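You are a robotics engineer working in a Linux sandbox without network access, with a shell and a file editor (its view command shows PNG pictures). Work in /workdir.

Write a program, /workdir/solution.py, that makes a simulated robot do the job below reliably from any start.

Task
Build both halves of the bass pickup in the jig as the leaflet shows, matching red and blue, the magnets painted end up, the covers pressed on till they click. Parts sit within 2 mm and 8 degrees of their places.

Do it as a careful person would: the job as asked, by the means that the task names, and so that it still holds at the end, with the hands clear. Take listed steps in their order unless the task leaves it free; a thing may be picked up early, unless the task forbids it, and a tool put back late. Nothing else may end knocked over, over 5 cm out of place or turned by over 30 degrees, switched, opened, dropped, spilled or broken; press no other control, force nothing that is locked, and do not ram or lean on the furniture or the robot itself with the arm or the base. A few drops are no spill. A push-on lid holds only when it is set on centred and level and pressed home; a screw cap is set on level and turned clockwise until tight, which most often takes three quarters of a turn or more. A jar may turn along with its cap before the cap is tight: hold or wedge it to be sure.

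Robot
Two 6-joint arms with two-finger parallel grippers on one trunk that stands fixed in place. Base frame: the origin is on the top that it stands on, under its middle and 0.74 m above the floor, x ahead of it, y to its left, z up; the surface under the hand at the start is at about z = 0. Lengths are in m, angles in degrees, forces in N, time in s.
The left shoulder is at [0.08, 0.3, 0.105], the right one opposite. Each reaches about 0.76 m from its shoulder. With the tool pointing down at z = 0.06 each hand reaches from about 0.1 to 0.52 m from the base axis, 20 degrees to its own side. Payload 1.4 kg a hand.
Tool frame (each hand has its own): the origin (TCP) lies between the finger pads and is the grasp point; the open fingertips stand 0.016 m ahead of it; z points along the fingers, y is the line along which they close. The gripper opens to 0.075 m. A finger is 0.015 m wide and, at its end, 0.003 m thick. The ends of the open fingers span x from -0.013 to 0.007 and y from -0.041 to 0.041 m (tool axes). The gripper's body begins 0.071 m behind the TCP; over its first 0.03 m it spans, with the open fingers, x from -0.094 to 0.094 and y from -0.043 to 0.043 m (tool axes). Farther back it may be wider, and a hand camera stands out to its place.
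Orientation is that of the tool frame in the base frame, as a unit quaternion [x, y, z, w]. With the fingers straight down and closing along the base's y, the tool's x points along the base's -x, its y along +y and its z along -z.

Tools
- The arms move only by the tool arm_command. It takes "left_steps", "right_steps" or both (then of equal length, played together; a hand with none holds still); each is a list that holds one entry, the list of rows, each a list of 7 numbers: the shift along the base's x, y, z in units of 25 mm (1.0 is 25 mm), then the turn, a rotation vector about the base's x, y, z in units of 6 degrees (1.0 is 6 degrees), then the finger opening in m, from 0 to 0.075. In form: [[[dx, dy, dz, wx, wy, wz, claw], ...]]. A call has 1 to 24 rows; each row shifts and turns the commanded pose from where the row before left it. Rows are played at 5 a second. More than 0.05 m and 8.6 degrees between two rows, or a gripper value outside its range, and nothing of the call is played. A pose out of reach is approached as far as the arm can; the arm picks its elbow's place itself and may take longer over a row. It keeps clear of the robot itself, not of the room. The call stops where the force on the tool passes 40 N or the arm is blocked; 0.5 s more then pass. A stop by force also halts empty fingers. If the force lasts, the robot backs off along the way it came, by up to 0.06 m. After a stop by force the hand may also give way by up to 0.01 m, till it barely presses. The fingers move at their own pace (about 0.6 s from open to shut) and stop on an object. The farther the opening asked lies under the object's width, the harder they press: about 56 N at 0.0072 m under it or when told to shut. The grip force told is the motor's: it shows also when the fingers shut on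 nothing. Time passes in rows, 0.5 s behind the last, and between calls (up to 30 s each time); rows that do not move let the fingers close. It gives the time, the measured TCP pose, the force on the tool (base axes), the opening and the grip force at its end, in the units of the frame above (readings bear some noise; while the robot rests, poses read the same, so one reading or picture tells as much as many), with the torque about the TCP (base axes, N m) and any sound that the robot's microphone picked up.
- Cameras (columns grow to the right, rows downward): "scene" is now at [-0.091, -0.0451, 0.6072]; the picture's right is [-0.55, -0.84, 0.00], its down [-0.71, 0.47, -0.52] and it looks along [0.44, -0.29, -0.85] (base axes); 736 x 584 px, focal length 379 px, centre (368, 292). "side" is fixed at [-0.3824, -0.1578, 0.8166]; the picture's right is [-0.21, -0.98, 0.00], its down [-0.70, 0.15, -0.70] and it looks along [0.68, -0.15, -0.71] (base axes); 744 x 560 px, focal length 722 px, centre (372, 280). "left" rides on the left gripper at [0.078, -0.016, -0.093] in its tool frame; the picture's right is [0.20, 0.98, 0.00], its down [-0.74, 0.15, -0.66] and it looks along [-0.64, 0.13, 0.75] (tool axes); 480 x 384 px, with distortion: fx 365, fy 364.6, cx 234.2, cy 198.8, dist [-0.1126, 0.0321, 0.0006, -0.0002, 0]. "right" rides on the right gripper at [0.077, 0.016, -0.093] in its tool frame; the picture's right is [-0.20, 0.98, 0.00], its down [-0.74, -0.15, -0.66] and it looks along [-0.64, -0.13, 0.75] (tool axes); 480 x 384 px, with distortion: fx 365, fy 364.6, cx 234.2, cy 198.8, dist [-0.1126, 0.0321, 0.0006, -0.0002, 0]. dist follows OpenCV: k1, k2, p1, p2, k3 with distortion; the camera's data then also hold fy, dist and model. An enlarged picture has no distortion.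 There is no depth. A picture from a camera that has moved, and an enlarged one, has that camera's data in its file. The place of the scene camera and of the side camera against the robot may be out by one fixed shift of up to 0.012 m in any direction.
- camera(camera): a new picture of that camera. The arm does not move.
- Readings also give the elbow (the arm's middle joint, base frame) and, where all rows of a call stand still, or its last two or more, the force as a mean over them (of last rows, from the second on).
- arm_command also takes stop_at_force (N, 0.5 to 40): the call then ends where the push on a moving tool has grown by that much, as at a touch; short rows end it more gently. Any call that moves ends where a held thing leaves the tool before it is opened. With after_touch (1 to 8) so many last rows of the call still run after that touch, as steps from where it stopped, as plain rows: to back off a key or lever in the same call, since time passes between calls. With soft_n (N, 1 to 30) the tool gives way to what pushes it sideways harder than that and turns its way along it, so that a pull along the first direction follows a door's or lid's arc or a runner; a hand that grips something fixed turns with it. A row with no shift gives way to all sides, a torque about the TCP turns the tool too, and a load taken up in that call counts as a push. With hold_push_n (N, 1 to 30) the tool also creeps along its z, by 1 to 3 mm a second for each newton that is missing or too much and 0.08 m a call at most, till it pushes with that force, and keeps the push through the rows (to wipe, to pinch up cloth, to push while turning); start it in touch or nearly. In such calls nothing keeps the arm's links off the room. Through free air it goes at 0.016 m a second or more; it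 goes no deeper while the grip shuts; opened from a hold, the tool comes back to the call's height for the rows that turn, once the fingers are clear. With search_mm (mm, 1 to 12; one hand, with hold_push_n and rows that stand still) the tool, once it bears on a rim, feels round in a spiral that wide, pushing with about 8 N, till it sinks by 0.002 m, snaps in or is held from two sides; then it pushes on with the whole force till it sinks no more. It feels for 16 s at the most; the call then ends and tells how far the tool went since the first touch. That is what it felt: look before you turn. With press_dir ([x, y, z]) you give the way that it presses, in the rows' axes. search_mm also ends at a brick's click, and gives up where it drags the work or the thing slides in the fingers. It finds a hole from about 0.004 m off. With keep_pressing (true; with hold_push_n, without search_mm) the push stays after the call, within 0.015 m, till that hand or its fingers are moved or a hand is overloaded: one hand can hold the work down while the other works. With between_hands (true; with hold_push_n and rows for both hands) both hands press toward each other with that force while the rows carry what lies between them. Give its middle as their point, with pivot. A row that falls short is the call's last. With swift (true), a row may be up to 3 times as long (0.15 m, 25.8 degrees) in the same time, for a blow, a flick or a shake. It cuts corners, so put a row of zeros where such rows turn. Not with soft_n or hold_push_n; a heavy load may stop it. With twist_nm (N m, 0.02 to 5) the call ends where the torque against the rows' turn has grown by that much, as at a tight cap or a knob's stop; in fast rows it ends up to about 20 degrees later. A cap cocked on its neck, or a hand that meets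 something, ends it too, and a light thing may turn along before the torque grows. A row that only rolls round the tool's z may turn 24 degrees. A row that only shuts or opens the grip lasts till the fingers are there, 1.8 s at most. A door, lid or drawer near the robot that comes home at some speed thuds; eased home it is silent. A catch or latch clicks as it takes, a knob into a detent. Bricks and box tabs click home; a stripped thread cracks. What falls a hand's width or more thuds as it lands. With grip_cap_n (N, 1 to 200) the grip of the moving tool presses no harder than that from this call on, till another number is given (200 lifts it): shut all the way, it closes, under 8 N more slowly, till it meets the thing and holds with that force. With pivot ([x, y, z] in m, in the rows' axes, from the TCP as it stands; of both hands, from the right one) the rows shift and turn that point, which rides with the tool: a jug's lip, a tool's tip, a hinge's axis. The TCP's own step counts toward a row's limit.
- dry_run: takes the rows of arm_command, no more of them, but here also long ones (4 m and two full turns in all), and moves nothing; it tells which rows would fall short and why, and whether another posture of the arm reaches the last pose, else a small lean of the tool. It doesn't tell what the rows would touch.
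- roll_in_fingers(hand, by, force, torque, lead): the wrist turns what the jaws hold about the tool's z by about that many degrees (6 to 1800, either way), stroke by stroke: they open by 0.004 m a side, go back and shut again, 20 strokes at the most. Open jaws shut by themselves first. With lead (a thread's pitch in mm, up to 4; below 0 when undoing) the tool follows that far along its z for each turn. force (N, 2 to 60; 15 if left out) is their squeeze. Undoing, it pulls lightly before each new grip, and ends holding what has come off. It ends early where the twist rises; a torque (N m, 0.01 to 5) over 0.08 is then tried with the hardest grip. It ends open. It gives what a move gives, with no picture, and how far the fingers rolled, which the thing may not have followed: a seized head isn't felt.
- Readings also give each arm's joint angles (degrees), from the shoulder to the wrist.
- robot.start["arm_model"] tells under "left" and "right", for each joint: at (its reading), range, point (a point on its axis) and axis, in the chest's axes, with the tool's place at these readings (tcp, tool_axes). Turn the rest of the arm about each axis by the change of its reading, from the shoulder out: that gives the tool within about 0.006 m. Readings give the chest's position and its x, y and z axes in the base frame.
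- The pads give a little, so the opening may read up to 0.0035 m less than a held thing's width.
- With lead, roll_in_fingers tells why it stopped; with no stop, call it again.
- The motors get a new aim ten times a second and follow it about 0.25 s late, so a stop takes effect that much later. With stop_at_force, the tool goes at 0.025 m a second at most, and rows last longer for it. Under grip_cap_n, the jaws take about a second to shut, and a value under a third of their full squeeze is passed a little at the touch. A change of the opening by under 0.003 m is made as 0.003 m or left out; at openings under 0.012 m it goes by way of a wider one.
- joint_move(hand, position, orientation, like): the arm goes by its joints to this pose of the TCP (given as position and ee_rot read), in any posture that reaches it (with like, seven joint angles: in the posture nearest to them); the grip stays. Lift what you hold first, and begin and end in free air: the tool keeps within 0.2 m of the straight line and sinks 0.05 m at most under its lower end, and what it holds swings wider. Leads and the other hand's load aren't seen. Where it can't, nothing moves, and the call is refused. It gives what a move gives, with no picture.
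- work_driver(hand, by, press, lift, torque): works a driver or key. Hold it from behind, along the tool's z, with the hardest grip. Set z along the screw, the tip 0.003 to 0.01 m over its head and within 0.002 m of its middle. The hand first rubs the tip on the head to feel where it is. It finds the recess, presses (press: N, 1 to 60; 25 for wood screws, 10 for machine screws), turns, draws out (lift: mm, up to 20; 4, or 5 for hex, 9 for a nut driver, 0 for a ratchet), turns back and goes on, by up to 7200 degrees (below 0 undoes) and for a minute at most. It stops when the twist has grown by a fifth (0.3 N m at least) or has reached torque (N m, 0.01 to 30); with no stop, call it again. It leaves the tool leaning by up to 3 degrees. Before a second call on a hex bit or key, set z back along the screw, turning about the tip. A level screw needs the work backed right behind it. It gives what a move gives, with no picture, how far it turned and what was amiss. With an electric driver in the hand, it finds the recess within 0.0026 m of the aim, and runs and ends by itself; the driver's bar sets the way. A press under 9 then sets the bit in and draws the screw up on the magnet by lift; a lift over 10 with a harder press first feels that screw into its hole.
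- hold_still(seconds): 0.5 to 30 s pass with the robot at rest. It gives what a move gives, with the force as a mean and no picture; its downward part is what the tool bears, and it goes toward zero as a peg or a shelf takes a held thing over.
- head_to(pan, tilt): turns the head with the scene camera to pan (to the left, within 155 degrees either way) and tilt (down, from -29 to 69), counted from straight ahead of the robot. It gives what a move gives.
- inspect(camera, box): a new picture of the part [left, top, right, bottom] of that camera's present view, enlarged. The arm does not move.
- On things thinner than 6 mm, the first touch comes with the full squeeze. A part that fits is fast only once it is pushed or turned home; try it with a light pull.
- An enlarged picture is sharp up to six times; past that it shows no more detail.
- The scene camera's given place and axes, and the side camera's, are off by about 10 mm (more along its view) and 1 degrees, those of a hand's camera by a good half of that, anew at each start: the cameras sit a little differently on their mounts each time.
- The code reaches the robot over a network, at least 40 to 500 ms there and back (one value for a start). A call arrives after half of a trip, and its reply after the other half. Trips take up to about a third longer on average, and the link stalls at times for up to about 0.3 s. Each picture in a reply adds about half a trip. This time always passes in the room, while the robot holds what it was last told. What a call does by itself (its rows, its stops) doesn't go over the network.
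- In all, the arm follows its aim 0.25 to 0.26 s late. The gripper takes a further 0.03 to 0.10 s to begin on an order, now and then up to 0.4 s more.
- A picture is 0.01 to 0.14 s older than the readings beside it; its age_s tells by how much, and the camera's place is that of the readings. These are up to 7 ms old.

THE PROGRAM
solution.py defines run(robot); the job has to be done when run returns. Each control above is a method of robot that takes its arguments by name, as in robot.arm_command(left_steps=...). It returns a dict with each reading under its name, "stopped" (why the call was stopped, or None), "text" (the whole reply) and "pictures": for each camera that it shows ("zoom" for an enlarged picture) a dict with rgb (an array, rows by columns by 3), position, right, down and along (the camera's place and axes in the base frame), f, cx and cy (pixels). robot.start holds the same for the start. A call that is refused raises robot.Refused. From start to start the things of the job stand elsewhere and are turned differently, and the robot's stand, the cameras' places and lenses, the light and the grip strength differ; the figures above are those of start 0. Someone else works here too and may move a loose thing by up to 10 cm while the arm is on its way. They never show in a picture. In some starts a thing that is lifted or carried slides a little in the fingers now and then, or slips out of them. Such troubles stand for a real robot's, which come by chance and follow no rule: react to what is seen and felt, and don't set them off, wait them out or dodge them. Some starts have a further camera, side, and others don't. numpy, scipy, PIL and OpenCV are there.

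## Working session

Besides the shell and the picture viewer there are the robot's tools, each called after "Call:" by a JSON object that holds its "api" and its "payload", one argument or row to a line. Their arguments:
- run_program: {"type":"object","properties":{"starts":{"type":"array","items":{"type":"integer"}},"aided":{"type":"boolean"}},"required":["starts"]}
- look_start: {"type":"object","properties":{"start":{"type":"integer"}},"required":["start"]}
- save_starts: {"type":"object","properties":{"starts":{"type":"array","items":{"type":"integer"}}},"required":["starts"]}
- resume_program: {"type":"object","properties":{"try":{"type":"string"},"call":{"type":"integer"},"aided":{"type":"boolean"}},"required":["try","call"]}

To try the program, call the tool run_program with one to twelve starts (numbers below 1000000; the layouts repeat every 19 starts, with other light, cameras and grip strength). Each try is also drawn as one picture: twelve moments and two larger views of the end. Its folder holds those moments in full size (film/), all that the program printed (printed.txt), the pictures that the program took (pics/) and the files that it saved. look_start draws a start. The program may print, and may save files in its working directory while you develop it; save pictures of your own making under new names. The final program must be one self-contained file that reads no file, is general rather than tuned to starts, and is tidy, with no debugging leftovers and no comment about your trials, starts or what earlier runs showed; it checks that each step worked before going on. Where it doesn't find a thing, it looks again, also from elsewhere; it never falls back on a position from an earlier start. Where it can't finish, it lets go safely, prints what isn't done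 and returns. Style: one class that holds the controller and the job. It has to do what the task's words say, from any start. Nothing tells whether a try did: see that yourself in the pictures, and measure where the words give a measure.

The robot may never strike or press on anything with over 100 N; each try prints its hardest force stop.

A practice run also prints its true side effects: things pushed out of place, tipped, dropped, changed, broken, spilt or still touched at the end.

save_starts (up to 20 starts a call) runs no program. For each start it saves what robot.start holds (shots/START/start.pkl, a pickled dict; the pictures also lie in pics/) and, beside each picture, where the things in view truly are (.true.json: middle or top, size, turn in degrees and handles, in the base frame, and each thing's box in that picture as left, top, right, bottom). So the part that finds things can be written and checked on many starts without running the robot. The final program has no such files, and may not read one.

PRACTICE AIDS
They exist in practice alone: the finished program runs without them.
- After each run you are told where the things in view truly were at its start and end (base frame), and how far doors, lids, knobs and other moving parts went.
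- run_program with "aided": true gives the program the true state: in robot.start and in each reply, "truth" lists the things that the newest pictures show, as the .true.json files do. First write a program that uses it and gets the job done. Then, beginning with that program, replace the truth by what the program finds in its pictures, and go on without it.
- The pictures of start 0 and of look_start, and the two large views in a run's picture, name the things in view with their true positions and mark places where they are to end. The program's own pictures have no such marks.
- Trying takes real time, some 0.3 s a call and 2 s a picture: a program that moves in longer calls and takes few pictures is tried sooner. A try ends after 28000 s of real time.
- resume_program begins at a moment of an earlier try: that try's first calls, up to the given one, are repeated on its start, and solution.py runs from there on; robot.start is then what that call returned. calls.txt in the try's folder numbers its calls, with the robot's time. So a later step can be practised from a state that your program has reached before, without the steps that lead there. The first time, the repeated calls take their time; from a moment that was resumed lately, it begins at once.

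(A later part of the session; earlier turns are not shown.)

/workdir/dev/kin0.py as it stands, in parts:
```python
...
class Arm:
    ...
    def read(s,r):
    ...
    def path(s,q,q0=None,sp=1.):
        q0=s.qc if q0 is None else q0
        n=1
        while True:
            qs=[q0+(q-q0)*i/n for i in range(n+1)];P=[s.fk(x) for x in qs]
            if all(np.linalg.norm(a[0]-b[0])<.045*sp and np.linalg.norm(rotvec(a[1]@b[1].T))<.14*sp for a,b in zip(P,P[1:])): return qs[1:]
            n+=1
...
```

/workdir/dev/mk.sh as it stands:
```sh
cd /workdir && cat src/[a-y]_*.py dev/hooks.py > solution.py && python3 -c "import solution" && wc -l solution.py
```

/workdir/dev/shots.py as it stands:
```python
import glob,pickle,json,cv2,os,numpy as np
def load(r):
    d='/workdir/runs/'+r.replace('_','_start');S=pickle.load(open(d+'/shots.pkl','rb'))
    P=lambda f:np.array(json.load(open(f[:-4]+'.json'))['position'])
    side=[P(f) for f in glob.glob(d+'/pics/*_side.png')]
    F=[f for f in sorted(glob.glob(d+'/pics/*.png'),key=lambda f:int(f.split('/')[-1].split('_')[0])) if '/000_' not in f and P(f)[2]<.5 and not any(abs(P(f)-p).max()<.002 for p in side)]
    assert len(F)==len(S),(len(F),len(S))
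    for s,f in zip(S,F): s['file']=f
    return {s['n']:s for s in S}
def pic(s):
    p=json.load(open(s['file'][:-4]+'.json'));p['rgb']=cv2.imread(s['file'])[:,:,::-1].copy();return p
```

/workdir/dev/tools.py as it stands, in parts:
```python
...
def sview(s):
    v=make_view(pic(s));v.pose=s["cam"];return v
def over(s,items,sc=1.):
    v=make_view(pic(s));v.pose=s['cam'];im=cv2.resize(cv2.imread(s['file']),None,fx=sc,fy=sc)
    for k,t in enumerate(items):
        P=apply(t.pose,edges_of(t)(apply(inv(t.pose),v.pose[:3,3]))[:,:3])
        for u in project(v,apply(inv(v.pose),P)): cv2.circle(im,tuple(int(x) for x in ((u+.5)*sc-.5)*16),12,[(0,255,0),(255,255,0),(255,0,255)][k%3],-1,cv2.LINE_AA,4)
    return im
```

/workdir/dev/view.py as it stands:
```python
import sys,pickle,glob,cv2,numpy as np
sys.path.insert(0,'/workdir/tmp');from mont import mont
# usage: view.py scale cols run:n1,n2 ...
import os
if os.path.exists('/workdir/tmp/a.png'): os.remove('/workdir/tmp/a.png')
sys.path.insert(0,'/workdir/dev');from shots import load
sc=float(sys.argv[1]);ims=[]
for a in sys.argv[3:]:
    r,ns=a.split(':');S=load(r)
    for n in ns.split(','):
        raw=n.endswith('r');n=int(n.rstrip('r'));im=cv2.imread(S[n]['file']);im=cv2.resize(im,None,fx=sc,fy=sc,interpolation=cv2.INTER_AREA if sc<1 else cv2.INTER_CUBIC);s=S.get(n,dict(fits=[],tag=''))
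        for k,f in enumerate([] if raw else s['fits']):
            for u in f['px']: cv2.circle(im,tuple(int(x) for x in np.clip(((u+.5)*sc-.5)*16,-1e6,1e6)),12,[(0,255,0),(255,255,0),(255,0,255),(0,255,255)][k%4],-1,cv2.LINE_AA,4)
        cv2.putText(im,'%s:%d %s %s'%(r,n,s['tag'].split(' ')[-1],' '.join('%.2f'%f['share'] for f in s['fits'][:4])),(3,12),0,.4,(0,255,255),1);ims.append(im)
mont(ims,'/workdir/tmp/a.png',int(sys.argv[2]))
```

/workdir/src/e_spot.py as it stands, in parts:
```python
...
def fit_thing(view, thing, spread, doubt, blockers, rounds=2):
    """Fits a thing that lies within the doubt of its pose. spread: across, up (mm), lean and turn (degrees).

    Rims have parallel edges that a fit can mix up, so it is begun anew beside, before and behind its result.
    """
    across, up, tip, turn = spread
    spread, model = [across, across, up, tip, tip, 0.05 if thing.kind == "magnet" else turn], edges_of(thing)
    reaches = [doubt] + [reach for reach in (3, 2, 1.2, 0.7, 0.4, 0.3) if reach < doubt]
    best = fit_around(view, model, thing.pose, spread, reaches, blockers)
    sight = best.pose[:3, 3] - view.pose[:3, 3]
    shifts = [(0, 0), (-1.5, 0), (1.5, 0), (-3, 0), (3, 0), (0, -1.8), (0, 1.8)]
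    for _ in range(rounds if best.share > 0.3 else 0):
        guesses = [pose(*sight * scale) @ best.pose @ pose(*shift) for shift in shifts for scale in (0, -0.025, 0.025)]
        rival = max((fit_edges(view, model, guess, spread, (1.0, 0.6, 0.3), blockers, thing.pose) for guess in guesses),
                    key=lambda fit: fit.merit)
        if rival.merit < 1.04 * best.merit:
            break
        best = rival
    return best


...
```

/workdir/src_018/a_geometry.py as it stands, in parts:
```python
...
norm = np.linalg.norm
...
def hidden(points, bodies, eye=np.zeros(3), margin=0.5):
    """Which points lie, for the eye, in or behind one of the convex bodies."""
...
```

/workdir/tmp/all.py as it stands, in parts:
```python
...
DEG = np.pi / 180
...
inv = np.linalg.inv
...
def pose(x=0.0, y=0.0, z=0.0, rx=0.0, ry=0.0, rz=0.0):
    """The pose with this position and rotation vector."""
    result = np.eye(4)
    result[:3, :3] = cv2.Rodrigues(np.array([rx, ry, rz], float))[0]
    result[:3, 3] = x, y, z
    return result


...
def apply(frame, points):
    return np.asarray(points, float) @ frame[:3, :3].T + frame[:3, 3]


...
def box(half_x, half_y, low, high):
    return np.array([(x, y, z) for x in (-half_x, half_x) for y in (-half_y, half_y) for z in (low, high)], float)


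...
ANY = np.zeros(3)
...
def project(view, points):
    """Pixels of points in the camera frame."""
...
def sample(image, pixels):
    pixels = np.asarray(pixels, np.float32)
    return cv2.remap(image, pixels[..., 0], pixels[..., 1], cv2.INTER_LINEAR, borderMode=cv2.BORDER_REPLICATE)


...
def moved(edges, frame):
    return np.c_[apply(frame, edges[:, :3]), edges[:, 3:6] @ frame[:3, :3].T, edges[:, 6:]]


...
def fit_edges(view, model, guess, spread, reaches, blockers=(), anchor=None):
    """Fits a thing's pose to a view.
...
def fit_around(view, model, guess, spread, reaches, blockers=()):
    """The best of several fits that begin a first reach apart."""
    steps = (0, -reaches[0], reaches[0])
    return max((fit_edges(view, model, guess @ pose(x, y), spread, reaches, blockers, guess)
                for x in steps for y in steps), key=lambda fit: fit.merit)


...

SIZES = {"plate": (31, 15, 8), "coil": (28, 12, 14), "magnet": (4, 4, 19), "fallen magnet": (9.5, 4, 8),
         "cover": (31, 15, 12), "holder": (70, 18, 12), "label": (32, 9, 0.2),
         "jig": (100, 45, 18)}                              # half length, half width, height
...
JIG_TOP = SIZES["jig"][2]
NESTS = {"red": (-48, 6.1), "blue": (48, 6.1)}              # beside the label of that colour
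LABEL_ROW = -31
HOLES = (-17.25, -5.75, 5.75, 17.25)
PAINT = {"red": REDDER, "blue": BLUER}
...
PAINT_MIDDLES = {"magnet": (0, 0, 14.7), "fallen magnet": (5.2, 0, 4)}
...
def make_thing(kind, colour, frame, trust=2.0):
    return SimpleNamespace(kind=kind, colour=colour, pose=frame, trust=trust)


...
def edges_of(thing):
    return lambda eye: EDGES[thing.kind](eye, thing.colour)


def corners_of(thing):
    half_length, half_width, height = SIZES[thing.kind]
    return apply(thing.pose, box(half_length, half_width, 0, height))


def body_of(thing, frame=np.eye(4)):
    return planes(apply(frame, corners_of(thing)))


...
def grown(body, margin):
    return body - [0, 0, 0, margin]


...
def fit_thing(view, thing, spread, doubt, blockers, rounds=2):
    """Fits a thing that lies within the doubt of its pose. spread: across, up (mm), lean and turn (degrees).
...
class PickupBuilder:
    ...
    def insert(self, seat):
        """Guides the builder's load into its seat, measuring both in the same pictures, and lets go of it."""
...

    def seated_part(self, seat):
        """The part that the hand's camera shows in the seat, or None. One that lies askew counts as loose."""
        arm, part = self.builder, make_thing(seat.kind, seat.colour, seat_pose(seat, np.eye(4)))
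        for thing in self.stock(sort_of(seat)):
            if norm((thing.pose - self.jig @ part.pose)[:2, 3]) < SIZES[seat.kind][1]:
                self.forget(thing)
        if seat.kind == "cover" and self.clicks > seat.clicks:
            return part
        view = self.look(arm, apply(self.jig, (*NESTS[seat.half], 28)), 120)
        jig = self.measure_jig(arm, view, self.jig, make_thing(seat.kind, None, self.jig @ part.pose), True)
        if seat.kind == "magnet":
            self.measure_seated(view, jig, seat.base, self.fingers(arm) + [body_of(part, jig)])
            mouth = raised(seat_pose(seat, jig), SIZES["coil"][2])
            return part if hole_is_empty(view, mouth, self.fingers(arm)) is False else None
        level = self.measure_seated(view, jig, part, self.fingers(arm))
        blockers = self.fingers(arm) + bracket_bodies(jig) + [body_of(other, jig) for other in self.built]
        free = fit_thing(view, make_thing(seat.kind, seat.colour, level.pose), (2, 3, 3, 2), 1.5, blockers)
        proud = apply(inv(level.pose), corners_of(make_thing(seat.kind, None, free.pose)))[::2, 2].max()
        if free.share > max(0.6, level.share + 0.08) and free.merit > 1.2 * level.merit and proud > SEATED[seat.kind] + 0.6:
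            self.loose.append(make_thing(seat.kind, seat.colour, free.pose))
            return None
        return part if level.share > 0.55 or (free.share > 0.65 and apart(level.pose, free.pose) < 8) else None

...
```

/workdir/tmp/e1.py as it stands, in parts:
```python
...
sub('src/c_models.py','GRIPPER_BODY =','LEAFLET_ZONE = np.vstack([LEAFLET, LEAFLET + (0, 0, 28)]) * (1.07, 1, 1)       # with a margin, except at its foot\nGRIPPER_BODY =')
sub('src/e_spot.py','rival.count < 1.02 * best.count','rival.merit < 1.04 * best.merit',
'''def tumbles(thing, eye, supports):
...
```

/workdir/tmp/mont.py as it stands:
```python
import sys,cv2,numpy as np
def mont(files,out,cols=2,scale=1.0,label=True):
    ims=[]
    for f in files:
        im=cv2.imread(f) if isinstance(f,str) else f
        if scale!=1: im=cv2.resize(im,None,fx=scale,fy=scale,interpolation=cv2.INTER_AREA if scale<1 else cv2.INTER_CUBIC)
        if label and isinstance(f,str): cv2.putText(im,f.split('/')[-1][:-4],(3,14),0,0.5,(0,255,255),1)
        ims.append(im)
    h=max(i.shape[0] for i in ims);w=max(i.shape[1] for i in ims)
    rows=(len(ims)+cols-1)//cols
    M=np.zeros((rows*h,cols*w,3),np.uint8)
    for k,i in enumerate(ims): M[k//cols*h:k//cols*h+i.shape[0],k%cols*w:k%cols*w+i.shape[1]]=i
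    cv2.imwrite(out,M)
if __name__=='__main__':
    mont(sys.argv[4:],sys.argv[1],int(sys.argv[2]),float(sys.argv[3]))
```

```bash
cd /workdir && sh dev/mk.sh && cat > tmp/t3.py <<'E'
exec(open('/workdir/dev/tools.py').read())
def free(v,T,bl):
    F=[]
    for a in range(-6,7,1):
      for sc in (-.06,0,.06):
        C=v.pose@pose(0,0,0,a*DEG)@inv(v.pose);G=pose(*(T[:3,3]-v.pose[:3,3])*sc)@C@T
        F.append(fit_edges(v,plate_edges,G,[10,10,10,5,5,5],(4,3,2,1.2,.7,.4,.3),bl))
    g=max(F,key=lambda f:f.merit)
    for i in range(2): g=fit_thing(v,make_thing('plate',None,g.pose),(10,10,5,5),1,bl)
    return g
for r,ns in (('023_187',(31,34,62,70,78,108,116,120,220,224)),('023_168',(67,92,97))):
  S=load(r)
  for n in ns:
    s=S[n];v=sview(s);g=free(v,s['fits'][0]['guess'],s['fingers']);print(n,g.pose[:3,3],'normal',g.pose[:2,2]/DEG,'%.2f'%g.share,'cam',v.pose[:3,3],'cam in plate',apply(inv(g.pose),v.pose[:3,3]))
E
python3 tmp/t3.py
```

```text
1828 solution.py
31 [323.57 159.25   4.44] normal [ 0.07 -0.68] 0.92 cam [210.66 143.9  145.62] cam in plate [-112.62   17.07  141.21]
34 [322.86 157.86   3.89] normal [ 0.02 -0.68] 0.86 cam [221.11 146.3  110.13] cam in plate [-100.85   17.13  106.35]
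62 [ 742.06 -302.13    2.81] normal [-0.77  1.  ] 0.82 cam [ 592.79 -244.69   79.25] cam in plate [156.58 -24.48  79.42]
70 [ 741.89 -301.86    3.27] normal [-0.87  0.84] 0.82 cam [ 594.47 -254.63   79.98] cam in plate [152.6  -14.88  79.62]
78 [ 745.91 -300.88   11.13] normal [-1.64  0.77] 0.93 cam [ 612.   -256.7    37.39] cam in plate [139.28 -15.28  30.68]
108 [ 741.58 -301.33    3.98] normal [-0.85  1.33] 0.83 cam [ 588.88 -294.64   75.6 ] cam in plate [149.6   25.16  74.  ]
116 [ 741.62 -301.8     2.56] normal [-0.69  0.82] 0.84 cam [ 594.27 -254.64   72.88] cam in plate [152.85 -15.05  72.74]
120 [ 758.89 -306.01    7.92] normal [-2.21  1.06] 0.77 cam [ 609.   -257.3    39.38] cam in plate [155.13 -17.64  38.12]
220 [ 741.53 -301.89    3.73] normal [-0.8   1.32] 0.80 cam [ 586.61 -293.15   76.4 ] cam in plate [152.15  24.08  75.02]
224 [ 746.26 -301.71   12.55] normal [-2.04  1.54] 0.86 cam [ 601.22 -302.92   44.64] cam in plate [140.46  30.93  37.18]
67 [ 727.32 -312.96    4.1 ] normal [-1.02  0.45] 0.83 cam [ 564.52 -260.11   82.1 ] cam in plate [168.83 -16.41  81.31]
92 [ 658.63 -270.01    3.64] normal [-0.67  0.42] 0.80 cam [ 504.48 -204.87  101.05] cam in plate [163.99 -25.79  99.67]
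97 [ 659.42 -270.06    2.72] normal [-1.2  -0.19] 0.78 cam [ 519.51 -214.16   60.98] cam in plate [148.05 -21.38  60.98]
```

```bash
cd /workdir && grep -n 'fingers missed' runs/023_start189/printed.txt | head -1; awk '/INSTALL magnet blue/{c++} c>=2' runs/023_start189/printed.txt | grep -v ' off ' | head -24 | sed 's/  */ /g' | cut -c1-150; grep -B4 -A3 'not where' runs/023_start189/printed.txt | sed 's/  */ /g' | cut -c1-150
```

```text
129:Setback: the fingers missed the magnet
338/492 INSTALL magnet blue
340/501 hover magnet [ 461.6 -249. 0. ] right direct tilt 0 open 30 cost 0 q [ 4. 35. 69. 76. 90. 49.]
342/501 reloc 0.72 0.49 [ 2.1 4.7 -0.9 0. 0. 0. ] mag z -0.9 true [446, -226, 0, -1] -162.0 0
344/509 hover magnet [ 463.7 -244.2 -0.9] right direct tilt 0 open 30 cost 0 q [ 5. 36. 68. 76. 90. 50.]
346/509 reloc 0.75 0.52 [ 0.7 0.1 -0.1 0. 0. 0. ] mag z -1.0 true [446, -226, 0, -1] -162.0 0
348/516 hover magnet [ 464.5 -244.1 -1. ] right direct tilt 0 open 30 cost 0 q [ 5. 36. 68. 76. 90. 50.]
350/516 reloc 0.75 [-0.2 -0.2 -0. 0. 0. -0. ] mag z -1.0 true [446, -226, 0, -1] -162.0 0
352/522 hover magnet [ 464.3 -244.3 -1. ] right direct tilt 0 open 30 cost 0 q [ 5. 36. 68. 76. 90. 50.]
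354/522 reloc 0.71 0.52 [-0.2 0. -0.4 0. 0. 0. ] mag z -1.5 true [446, -226, 0, -1] -162.0 0
357/526 reloc 0.69 0.57 [-0. 0.1 0.2 0. 0. 0. ] mag z -1.2 true [446, -226, 0, -1] -162.0 0
Setback: the fingers missed the magnet
370/552 hover magnet [ 464. -244.2 -1.2] right direct tilt 0 open 30 cost 0 q [ 5. 37. 69. 75. 90. 50.]
372/552 reloc 0.69 0.54 [-0.1 0.4 0. 0. 0. 0. ] mag z -1.2 true [446, -225, 0, -1] -161.0 0
374/560 hover magnet [ 463.9 -243.8 -1.2] right direct tilt 0 open 30 cost 0 q [ 5. 36. 68. 76. 90. 50.]
376/560 reloc 0.73 0.74 [ 0.7 -0.5 0.1 0. 0. 0. ] mag z -1.2 true [446, -225, 0, -1] -161.0 0
378/567 hover magnet [ 464.6 -244.3 -1.2] right direct tilt 0 open 30 cost 0 q [ 5. 37. 68. 76. 90. 50.]
380/567 reloc 0.71 0.54 [-0.5 0.1 -0.2 0. 0. -0. ] mag z -1.4 true [446, -225, 0, -1] -161.0 0
382/574 hover magnet [ 464.1 -244.2 -1.4] right direct tilt 0 open 30 cost 0 q [ 5. 36. 68. 76. 89. 50.]
384/574 reloc 0.71 0.54 [ 0.4 0.2 -0.1 0. 0. 0. ] mag z -1.5 true [446, -225, 0, -1] -161.0 0
388/580 reloc 0.65 0.55 [-0.6 -0.2 0.4 0. 0. 0. ] mag z -1.1 true [446, -225, 0, -1] -161.0 0
Setback: the fingers missed the magnet
401/608 hover magnet [ 464. -244.2 -1.1] right direct tilt 18 open 30 cost 11 q [ 12. 24. 86. 60. 105. 56.]
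403/608 reloc 0.62 0.61 [ 1.3 -0.2 -0. 0. 0. 0. ] mag z -1.1 true [446, -225, 0, -1] -161.0 0
405/617 hover magnet [ 465.3 -244.4 -1.1] right direct tilt 0 open 30 cost 0 q [ 5. 37. 68. 76. 90. 50.]
307/442 CHECK 0.95 0.98 [ 0.3 -1.2 0. 0. 0. -0.7] true [336, -142, 21, 20] 178.0 0
307/442 INSTALL magnet blue
309/448 hover magnet [ 449.5 -236.6 18. ] right direct tilt 0 open 30 cost 0 q [ 7. 34. 66. 80. 90. 37.]
311/448 reloc 0.42 0.52 [0. 0. 0. 0. 0. 0.] mag z 18.0 true [446, -226, 0, -1] -162.0 0
Setback: the magnet is not where it was
316/463 hover magnet [ 464.8 -420.8 6. ] right direct tilt 0 open 30 cost 0 q [ -9. 29. 77. 74. 90. -99.]
317/463 found bmag(462,-249,0|1.5)
318/463 reloc 0.84 [-0.1 -0.4 0.3 0. 0. 0. ] mag z 6.3 true [446, -404, 6, 6] -23.0 0
```

```bash
cd /workdir && python3 dev/view.py 0.7 3 023_189:341r,354r,357r
```

```text
(no output)
```

View /workdir/tmp/a.png

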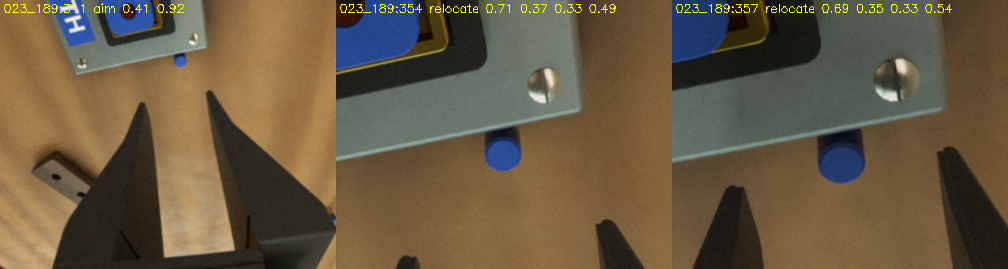

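```bash
cd /workdir && cat > tmp/t4.py <<'E'
exec(open('/workdir/dev/tools.py').read())
ims=[]
for r in (800,801,803,804,805,815,816):
    S=load('022_%d'%r);L=[s for s in S.values() if s['tag'].endswith('step')]
    Z=L[1::2];print(r,[s['n'] for s in Z])
    for s in (Z[3],Z[-1]):
        im=cv2.resize(cv2.imread(s['file']),None,fx=.5,fy=.5,interpolation=cv2.INTER_AREA);cv2.putText(im,'%d:%d'%(r,s['n']),(3,12),0,.4,(0,255,255),1);ims.append(im)
mont(ims,'/workdir/tmp/a.png',5)
E
python3 tmp/t4.py
```

```text
800 [238, 260, 281, 304, 326, 351, 373, 427]
801 [290, 315, 336, 360, 381, 402, 422, 444]
803 [177, 204, 230, 253, 276, 297, 318, 340]
804 [271, 293, 318, 341, 361, 381, 406, 426]
805 [174, 195, 216, 236, 258, 284, 334, 389]
815 [165, 191, 214, 234, 258, 280, 301, 329]
816 [229, 251, 274, 298, 319, 366, 427]
```

View /workdir/tmp/a.png

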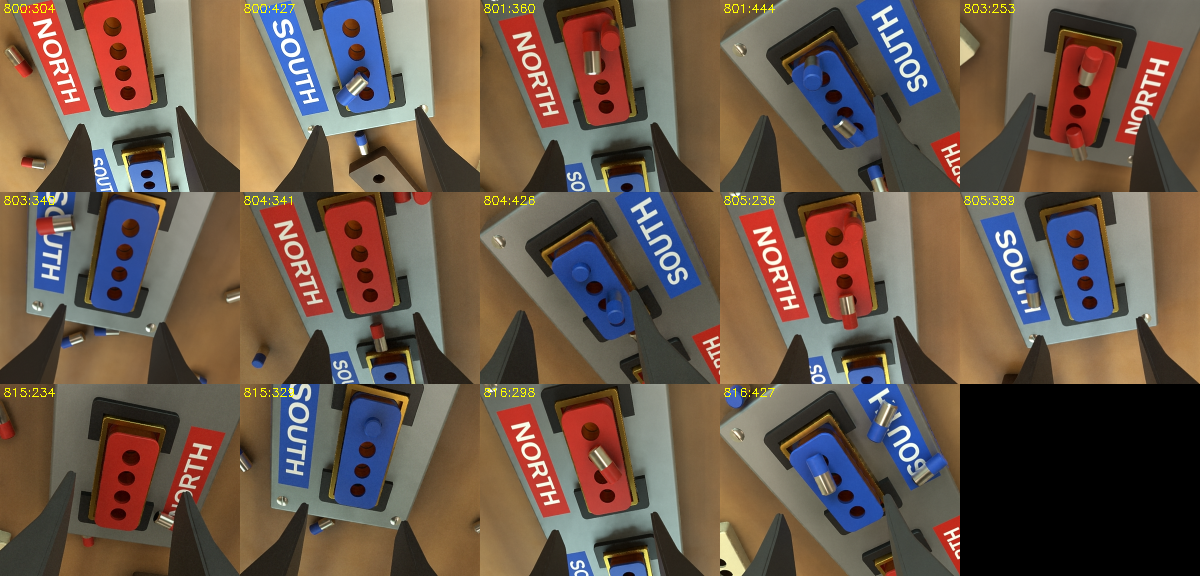

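```bash
cd /workdir && cat > dev/test_scan.py <<'E'
exec(open('/workdir/dev/tools.py').read())
import time
if os.path.exists('/workdir/tmp/scan.py'): exec(open('/workdir/tmp/scan.py').read())
def cases():
    if os.path.exists('/workdir/tmp/cases.pkl'): return pickle.load(open('/workdir/tmp/cases.pkl','rb'))
    C=[]
    for r in ['022_%d'%r for r in (800,801,803,804,805,815,816)]+['023_168','023_169','023_179','023_188','019_136','019_137','019_140','019_147','019_148']:
        S=load(r)
        if r<'023' and r>'022': jig0=pickle.load(open('/workdir/runs/%s/state.pkl'%r.replace('_','_start'),'rb'))[0];Z=[s for s in S.values() if s['tag'].endswith('step')][1::2]
        else: Z=[s for s in S.values() if s['tag'].endswith('seated_part')][4:];jig0=Z[0]['fits'][0]['pose']
        for s in Z:
            v=sview(s);T=s['truth'];c={k:[np.array(t['centre'])*1000 for q in S.values() for t in q['truth'] or [] if t['name']==k+' coil'][-1] for k in NESTS}
            d=c['blue']-c['red'];TJ=pose(*(c['red']+c['blue'])[:2]/2,rz=np.arctan2(d[1],d[0]))@pose(y=-6.1)
            half=min(NESTS,key=lambda k:norm(apply(inv(jig0),s['tool'][:3,3])[:2]-NESTS[k]))
            if any('cover' in t['name'] and t['centre'][2]>.02 for t in T) or not any(t['name']==half+' coil' and t['centre'][2]>.02 for t in T): continue
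            built=[make_thing(k,h if k=='coil' else None,pose(*NESTS[h],z)) for h in NESTS for k,z in (('plate',18),('coil',21))]
            jig=fit_around(v,jig_edges,jig0,[4,4,2,.6,.6,1],(3,2,1,.5),s['fingers']+[body_of(b,jig0) for b in built]).pose
            mags=[]
            for t in T:
                p=apply(inv(TJ),np.array(t['centre'])*1000)
                if t['name'].endswith('magnet') and abs(p[0])<102 and abs(p[1])<47:
                    if abs(p[2]-30.3)<1.5 and t['tilt']<8: built.append(make_thing('magnet',t['name'].split()[0],pose(min((NESTS[h][0]+x for h in NESTS for x in HOLES),key=lambda x:abs(x-p[0])),6.1,21)))
                    elif t['name'].startswith(half): mags.append((p,t['tilt']))
            C.append(dict(run=r,s={k:s[k] for k in('file','cam','fingers','n','tool')},jig=jig,half=half,built=built,mags=mags))
    pickle.dump(C,open('/workdir/tmp/cases.pkl','wb'));return C
C=cases();ims=[];neg=[];t0=time.time()
for c in C:
    s=c['s'];v=sview(s);jig=c['jig']
    labels=[make_thing("label", colour, pose(x, LABEL_ROW, JIG_TOP)) for colour, (x, _) in NESTS.items()]
    fixed=[make_thing(t.kind,t.colour,jig@t.pose) for t in (make_thing('jig',None,np.eye(4)),*labels,*c['built'])]
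    t=spot_stray(v,c['half'],s['fingers'],fixed)
    p=apply(inv(jig),corners_of(t).mean(0));e=min([norm(p-m[0]) for m in c['mags']],default=99)
    if c['mags']: print(c['run'][4:],s['n'],t.kind[0],'%.2f'%t.trust,'err %.0f'%e,'' if e<5 else [(m[0].round().tolist(),m[1]) for m in c['mags']],end='\n' if e>=5 else '; ')
    else: neg.append(round(float(t.trust),2))
    if (e>=5 and t.trust>.6) or (c['mags'] and t.trust<.65):
        im=over(s,[t],.6);cv2.putText(im,'%s:%d %.2f'%(c['run'],s['n'],t.trust),(3,12),0,.4,(0,255,255),1);ims.append(im)
print(len(neg),sorted(neg)[::-1][:25],(time.time()-t0)/len(C))
if ims: mont(ims[:12],'/workdir/tmp/a.png',4)
E
cat > tmp/scan.py <<'E'
PAINT[None]=ANY
def outline_scores(view, thing, shifts, blockers):
    eye = view.pose[:3, 3]
    edges = moved(edges_of(thing)(apply(inv(thing.pose), eye)), thing.pose)
    points = edges[:, :3] + shifts[:, None]
    pixels = project(view, apply(inv(view.pose), points))
    along = project(view, apply(inv(view.pose), points[0] + edges[:, 3:6])) - pixels[0]
    along *= 2 / norm(along, axis=1, keepdims=True)
    ahead, across = (norm(sample(view.rgb, pixels + step) - sample(view.rgb, pixels - step), axis=2)
                     for step in (along, along[:, ::-1] * (-1, 1)))
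    return ((across - ahead) / (across + ahead + 6)).mean(axis=1)

def spot_stray(view, colour, blockers, fixed):
    fits = []
    blockers = blockers + [grown(body_of(t),.3) for t in fixed if t.kind == "magnet"]
    for ground in (t for t in fixed if t.colour == colour and t.kind != "magnet"):
        a, b, height = SIZES[ground.kind]
        shifts = np.mgrid[-a - 8:a + 8, -b - 8:b + 8, :1].reshape(3, -1).T @ ground.pose[:3, :3].T
        guesses = []
        for kind, turn in [("magnet", 0), *product(["fallen magnet"], range(0, 360, 12))]:
            thing = make_thing(kind, None, ground.pose @ pose(z=height, rz=turn * DEG))
            scores = outline_scores(view, thing, shifts, blockers)
            middles = apply(thing.pose, PAINT_MIDDLES[kind]) + shifts
            paint = np.log(sample(view.rgb, project(view, apply(inv(view.pose), middles))[None])[0] + 20) @ PAINT[colour]
            scores *= (paint > 0.35) & ~hidden(middles, blockers, view.pose[:3, 3])
            guesses.append(make_thing(kind, None, pose(*shifts[scores.argmax()]) @ thing.pose, scores.max()))
        for guess in guesses[:1] + sorted(guesses[1:], key=lambda t: -t.trust)[:3]:
            fit = fit_thing(view, guess, (2, 2, 2, 10), 1, blockers, rounds=0)
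            fits.append(make_thing(guess.kind, colour, fit.pose, fit.share * (fit.in_sight > 0.5)))
    return max(fits, key=lambda t: t.trust)
E
python3 dev/test_scan.py; grep -n -A12 '^def hidden' src/a_geometry.py
```

```text
800 238 f 0.52 err 31 [([-25.0, -29.0, 22.0], 90)]
800 260 f 0.55 err 31 [([-25.0, -29.0, 22.0], 90)]
800 281 f 0.60 err 28 [([-79.0, 44.0, 22.0], 91), ([-25.0, -29.0, 22.0], 90)]
800 304 f 0.56 err 76 [([-79.0, 44.0, 22.0], 91)]
800 351 f 0.68 err 1 ; 800 373 f 0.79 err 1 ; 800 427 f 0.82 err 0 ; 801 336 f 0.60 err 39 [([-61.0, 5.0, 39.0], 113)]
801 360 m 0.86 err 1 ; 801 381 f 0.48 err 68 [([-14.0, 15.0, 32.0], 152)]
801 402 f 0.84 err 2 ; 801 422 f 0.79 err 1 ; 801 444 m 0.87 err 0 ; 803 177 f 0.91 err 2 ; 803 204 f 0.90 err 1 ; 803 230 f 0.98 err 2 ; 803 253 f 0.98 err 1 ; 804 271 f 0.48 err 71 [([-74.0, 40.0, 27.0], 0)]
804 293 f 0.50 err 67 [([-74.0, 40.0, 27.0], 0), ([-79.0, 32.0, 22.0], 90)]
804 318 f 0.49 err 68 [([-74.0, 40.0, 27.0], 0), ([-79.0, 32.0, 22.0], 90)]
804 341 f 0.56 err 65 [([6.0, 3.0, 24.0], 106), ([-74.0, 40.0, 27.0], 0), ([-79.0, 32.0, 22.0], 90)]
804 381 m 0.81 err 1 ; 804 406 m 0.85 err 2 ; 804 426 m 0.81 err 1 ; 805 174 f 0.60 err 62 [([-70.0, 16.0, 44.0], 0)]
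805 195 m 0.88 err 1 ; 805 216 f 0.48 err 50 [([-70.0, 16.0, 44.0], 0)]
805 236 m 0.78 err 2 ; 805 389 f 0.47 err 28 [([58.0, -25.0, 22.0], 90)]
815 214 f 0.51 err 57 [([-75.0, -26.0, 22.0], 90)]
815 234 f 0.59 err 15 [([-75.0, -26.0, 22.0], 90)]
816 251 f 0.78 err 2 ; 816 274 f 0.79 err 2 ; 816 298 f 0.58 err 42 [([-49.0, 9.0, 39.0], 81)]
816 319 f 0.57 err 9 [([62.0, 8.0, 39.0], 109)]
816 366 f 0.62 err 15 [([62.0, 8.0, 39.0], 109), ([63.0, -26.0, 22.0], 90)]
816 427 f 0.81 err 3 ; 90 [0.73, 0.68, 0.66, 0.66, 0.65, 0.65, 0.64, 0.64, 0.63, 0.63, 0.62, 0.62, 0.62, 0.62, 0.62, 0.62, 0.62, 0.62, 0.62, 0.62, 0.61, 0.61, 0.61, 0.61, 0.6] 1.930601360291008
93:def hidden(points, bodies, eye=np.zeros(3), margin=0.5):
94-    """Which points lie, for the eye, in or behind one of the convex bodies."""
95-    result = np.zeros(len(points), bool)
96-    for body in bodies:
97-        slope = (points - eye) @ body[:, :3].T
98-        crossing = (margin - body[:, 3] - body[:, :3] @ eye) / np.where(slope == 0, 1e-9, slope)
99-        enter = np.where(slope < 0, crossing, 0).max(axis=1)
100-        leave = np.where(slope >= 0, crossing, 1).min(axis=1)
101-        result |= enter < np.minimum(leave, 1)
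102-    return result
```

View /workdir/tmp/a.png

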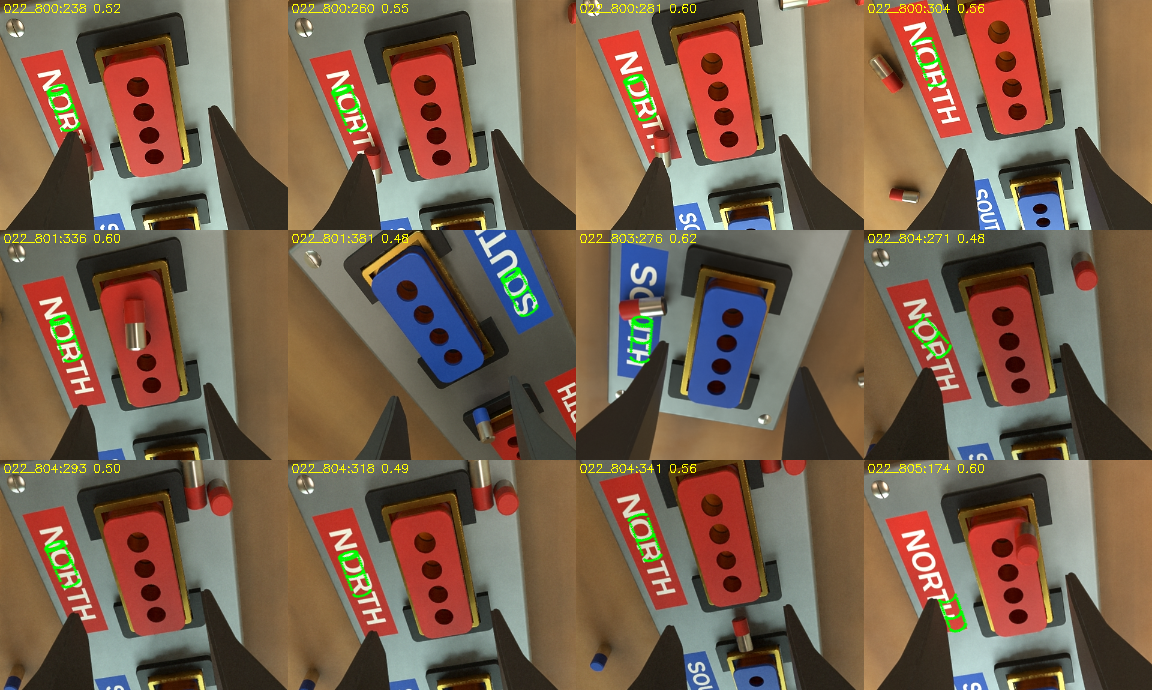

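```bash
cd /workdir && cat dev/ed.py && python3 - <<'E'
import sys;sys.path.insert(0,'dev')
s=open('src/e_spot.py').read()
a='''    spread, model = [across, across, up, tip, tip, 0.05 if thing.kind == "magnet" else turn], edges_of(thing)
'''
b='''    roll, turn = 0.05 if thing.kind == "fallen magnet" else tip, 0.05 if thing.kind == "magnet" else turn
    spread, model = [across, across, up, roll, tip, turn], edges_of(thing)
'''
assert a in s;open('src/e_spot.py','w').write(s.replace(a,b))
E
cat > tmp/scan.py <<'E'
PAINT[None]=ANY
def likeness(view, magnet, colour, shifts):
    """For each shift of a magnet, how well its outline matches the view; zero where its paint does not."""
    def pixels(points):
        return project(view, apply(inv(view.pose), apply(magnet.pose, points) + shifts[:, None]))

    def painted(middle, size):
        return np.log(sample(view.rgb, pixels(middle + box(size, size, -size, size))) + 20) @ PAINT[colour] > 0.35

    edges = edges_of(magnet)(apply(inv(magnet.pose), view.pose[:3, 3]))
    outline = pixels(edges[:, :3])
    along = (pixels(edges[:, :3] + edges[:, 3:6]) - outline).mean(axis=0)
    along *= 2 / norm(along, axis=1, keepdims=True)
    ahead, across = (norm(sample(view.rgb, outline + step) - sample(view.rgb, outline - step), axis=2)
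                     for step in (along, along[:, ::-1] * (-1, 1)))
    bare = magnet.kind == "magnet" or painted((-4, 0, 4), 1.5).mean(axis=1) < 0.3
    return ((across - ahead) / (across + ahead + 6)).mean(axis=1) * painted(PAINT_MIDDLES[magnet.kind], 1.7).all(axis=1) * bare

def spot_stray(view, colour, blockers, fixed):
    fits = []
    blockers = blockers + [grown(body_of(t),.3) for t in fixed if t.kind == "magnet"]
    for ground in (t for t in fixed if t.colour == colour and t.kind != "magnet"):
        a, b, height = SIZES[ground.kind]
        shifts = np.mgrid[-a - 6:a + 6:0.8, -b - 6:b + 6:0.8, :1].reshape(3, -1).T @ ground.pose[:3, :3].T
        guesses = []
        for kind, turn in [("magnet", 0), *product(["fallen magnet"], range(0, 360, 15))]:
            thing = make_thing(kind, None, ground.pose @ pose(z=height, rz=turn * DEG))
            scores = likeness(view, thing, colour, shifts)
            scores *= ~hidden(apply(thing.pose, PAINT_MIDDLES[kind]) + shifts, blockers, view.pose[:3, 3])
            for _ in range(4 if kind=='magnet' else 1):
                guesses.append(make_thing(kind, None, pose(*shifts[scores.argmax()]) @ thing.pose, scores.max()))
                scores*=norm(shifts-shifts[scores.argmax()],axis=1)>2
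        for guess in guesses[:4] + sorted(guesses[4:], key=lambda t: -t.trust)[:4]:
            P=guess.pose
            for pitch in (0,) if guess.kind=='magnet' else (0,.3,-.3):
                guess.pose=P@pose(z=4,ry=pitch)@pose(z=-4)
                fit = fit_thing(view, guess, (2, 2, 2 if guess.kind=='magnet' else 6, 10), 1, blockers, rounds=0);guess.pose=fit.pose
                L=likeness(view,guess,colour,np.zeros((1,3)))[0]
                fits.append(make_thing(guess.kind, colour, fit.pose, fit.share * (fit.in_sight > 0.5)*(L>0)))
    return max(fits, key=lambda t: t.trust)
E
sed -i "s/elif t\['name'\].startswith(half): mags/elif t['name'].startswith(half) and p[1]<25 and abs(p[0]-NESTS[half][0])<40: mags/" dev/test_scan.py; rm tmp/cases.pkl; python3 dev/test_scan.py
```

```text
import sys
def sub(f,*pairs):
    p='/workdir/'+f;s=open(p).read()
    for a,b in zip(pairs[::2],pairs[1::2]):
        assert s.count(a)==1,(f,s.count(a),a[:80])
        s=s.replace(a,b)
    open(p,'w').write(s)
def fn(f,name,new):
    """replace the whole function or method"""
    import re
    p='/workdir/'+f;L=open(p).read().split('\n')
    I=[i for i,l in enumerate(L) if re.match(r'(    )?def %s\('%name,l)];assert len(I)==1,(f,name,I)
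    i=I[0];ind=len(L[i])-len(L[i].lstrip());j=i+1
    while j<len(L) and (not L[j].strip() or len(L[j])-len(L[j].lstrip())>ind): j+=1
    while not L[j-1].strip(): j-=1
    new=new.strip('\n')
    if not new:
        while j<len(L)-1 and not L[j].strip(): j+=1
    open(p,'w').write('\n'.join(L[:i]+(new.split('\n') if new else [])+L[j:]))
800 238 f 0.52 err 52 [([-25.0, -29.0, 22.0], 90)]
800 260 f 0.64 err 6 [([-25.0, -29.0, 22.0], 90)]
800 281 f 0.84 err 2 ; 800 351 f 0.62 err 14 [([61.0, 5.0, 39.0], 99)]
800 373 f 0.82 err 0 ; 800 427 f 0.90 err 1 ; 801 336 f 0.78 err 1 ; 801 360 m 0.85 err 1 ; 801 402 f 0.69 err 1 ; 801 422 f 0.64 err 1 ; 801 444 m 0.87 err 0 ; 803 177 f 0.95 err 2 ; 803 204 f 0.92 err 1 ; 803 230 f 0.98 err 1 ; 803 253 f 0.98 err 1 ; 804 381 m 0.80 err 1 ; 804 406 m 0.85 err 2 ; 804 426 m 0.81 err 1 ; 805 174 m 0.94 err 1 ; 805 195 m 0.88 err 1 ; 805 216 m 0.82 err 1 ; 805 236 f 0.91 err 2 ; 805 389 f 0.92 err 2 ; 815 214 f 0.52 err 56 [([-75.0, -26.0, 22.0], 90)]
815 234 f 0.51 err 57 [([-75.0, -26.0, 22.0], 90)]
816 251 f 0.81 err 2 ; 816 274 f 0.79 err 2 ; 816 298 f 0.75 err 3 ; 816 319 f 0.86 err 3 ; 816 366 f 0.88 err 1 ; 816 427 f 0.86 err 2 ; 96 [0.66, 0.66, 0.63, 0.62, 0.62, 0.62, 0.61, 0.59, 0.59, 0.59, 0.59, 0.59, 0.59, 0.58, 0.58, 0.58, 0.57, 0.57, 0.57, 0.57, 0.57, 0.57, 0.57, 0.57, 0.57] 3.7825111310313067
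```

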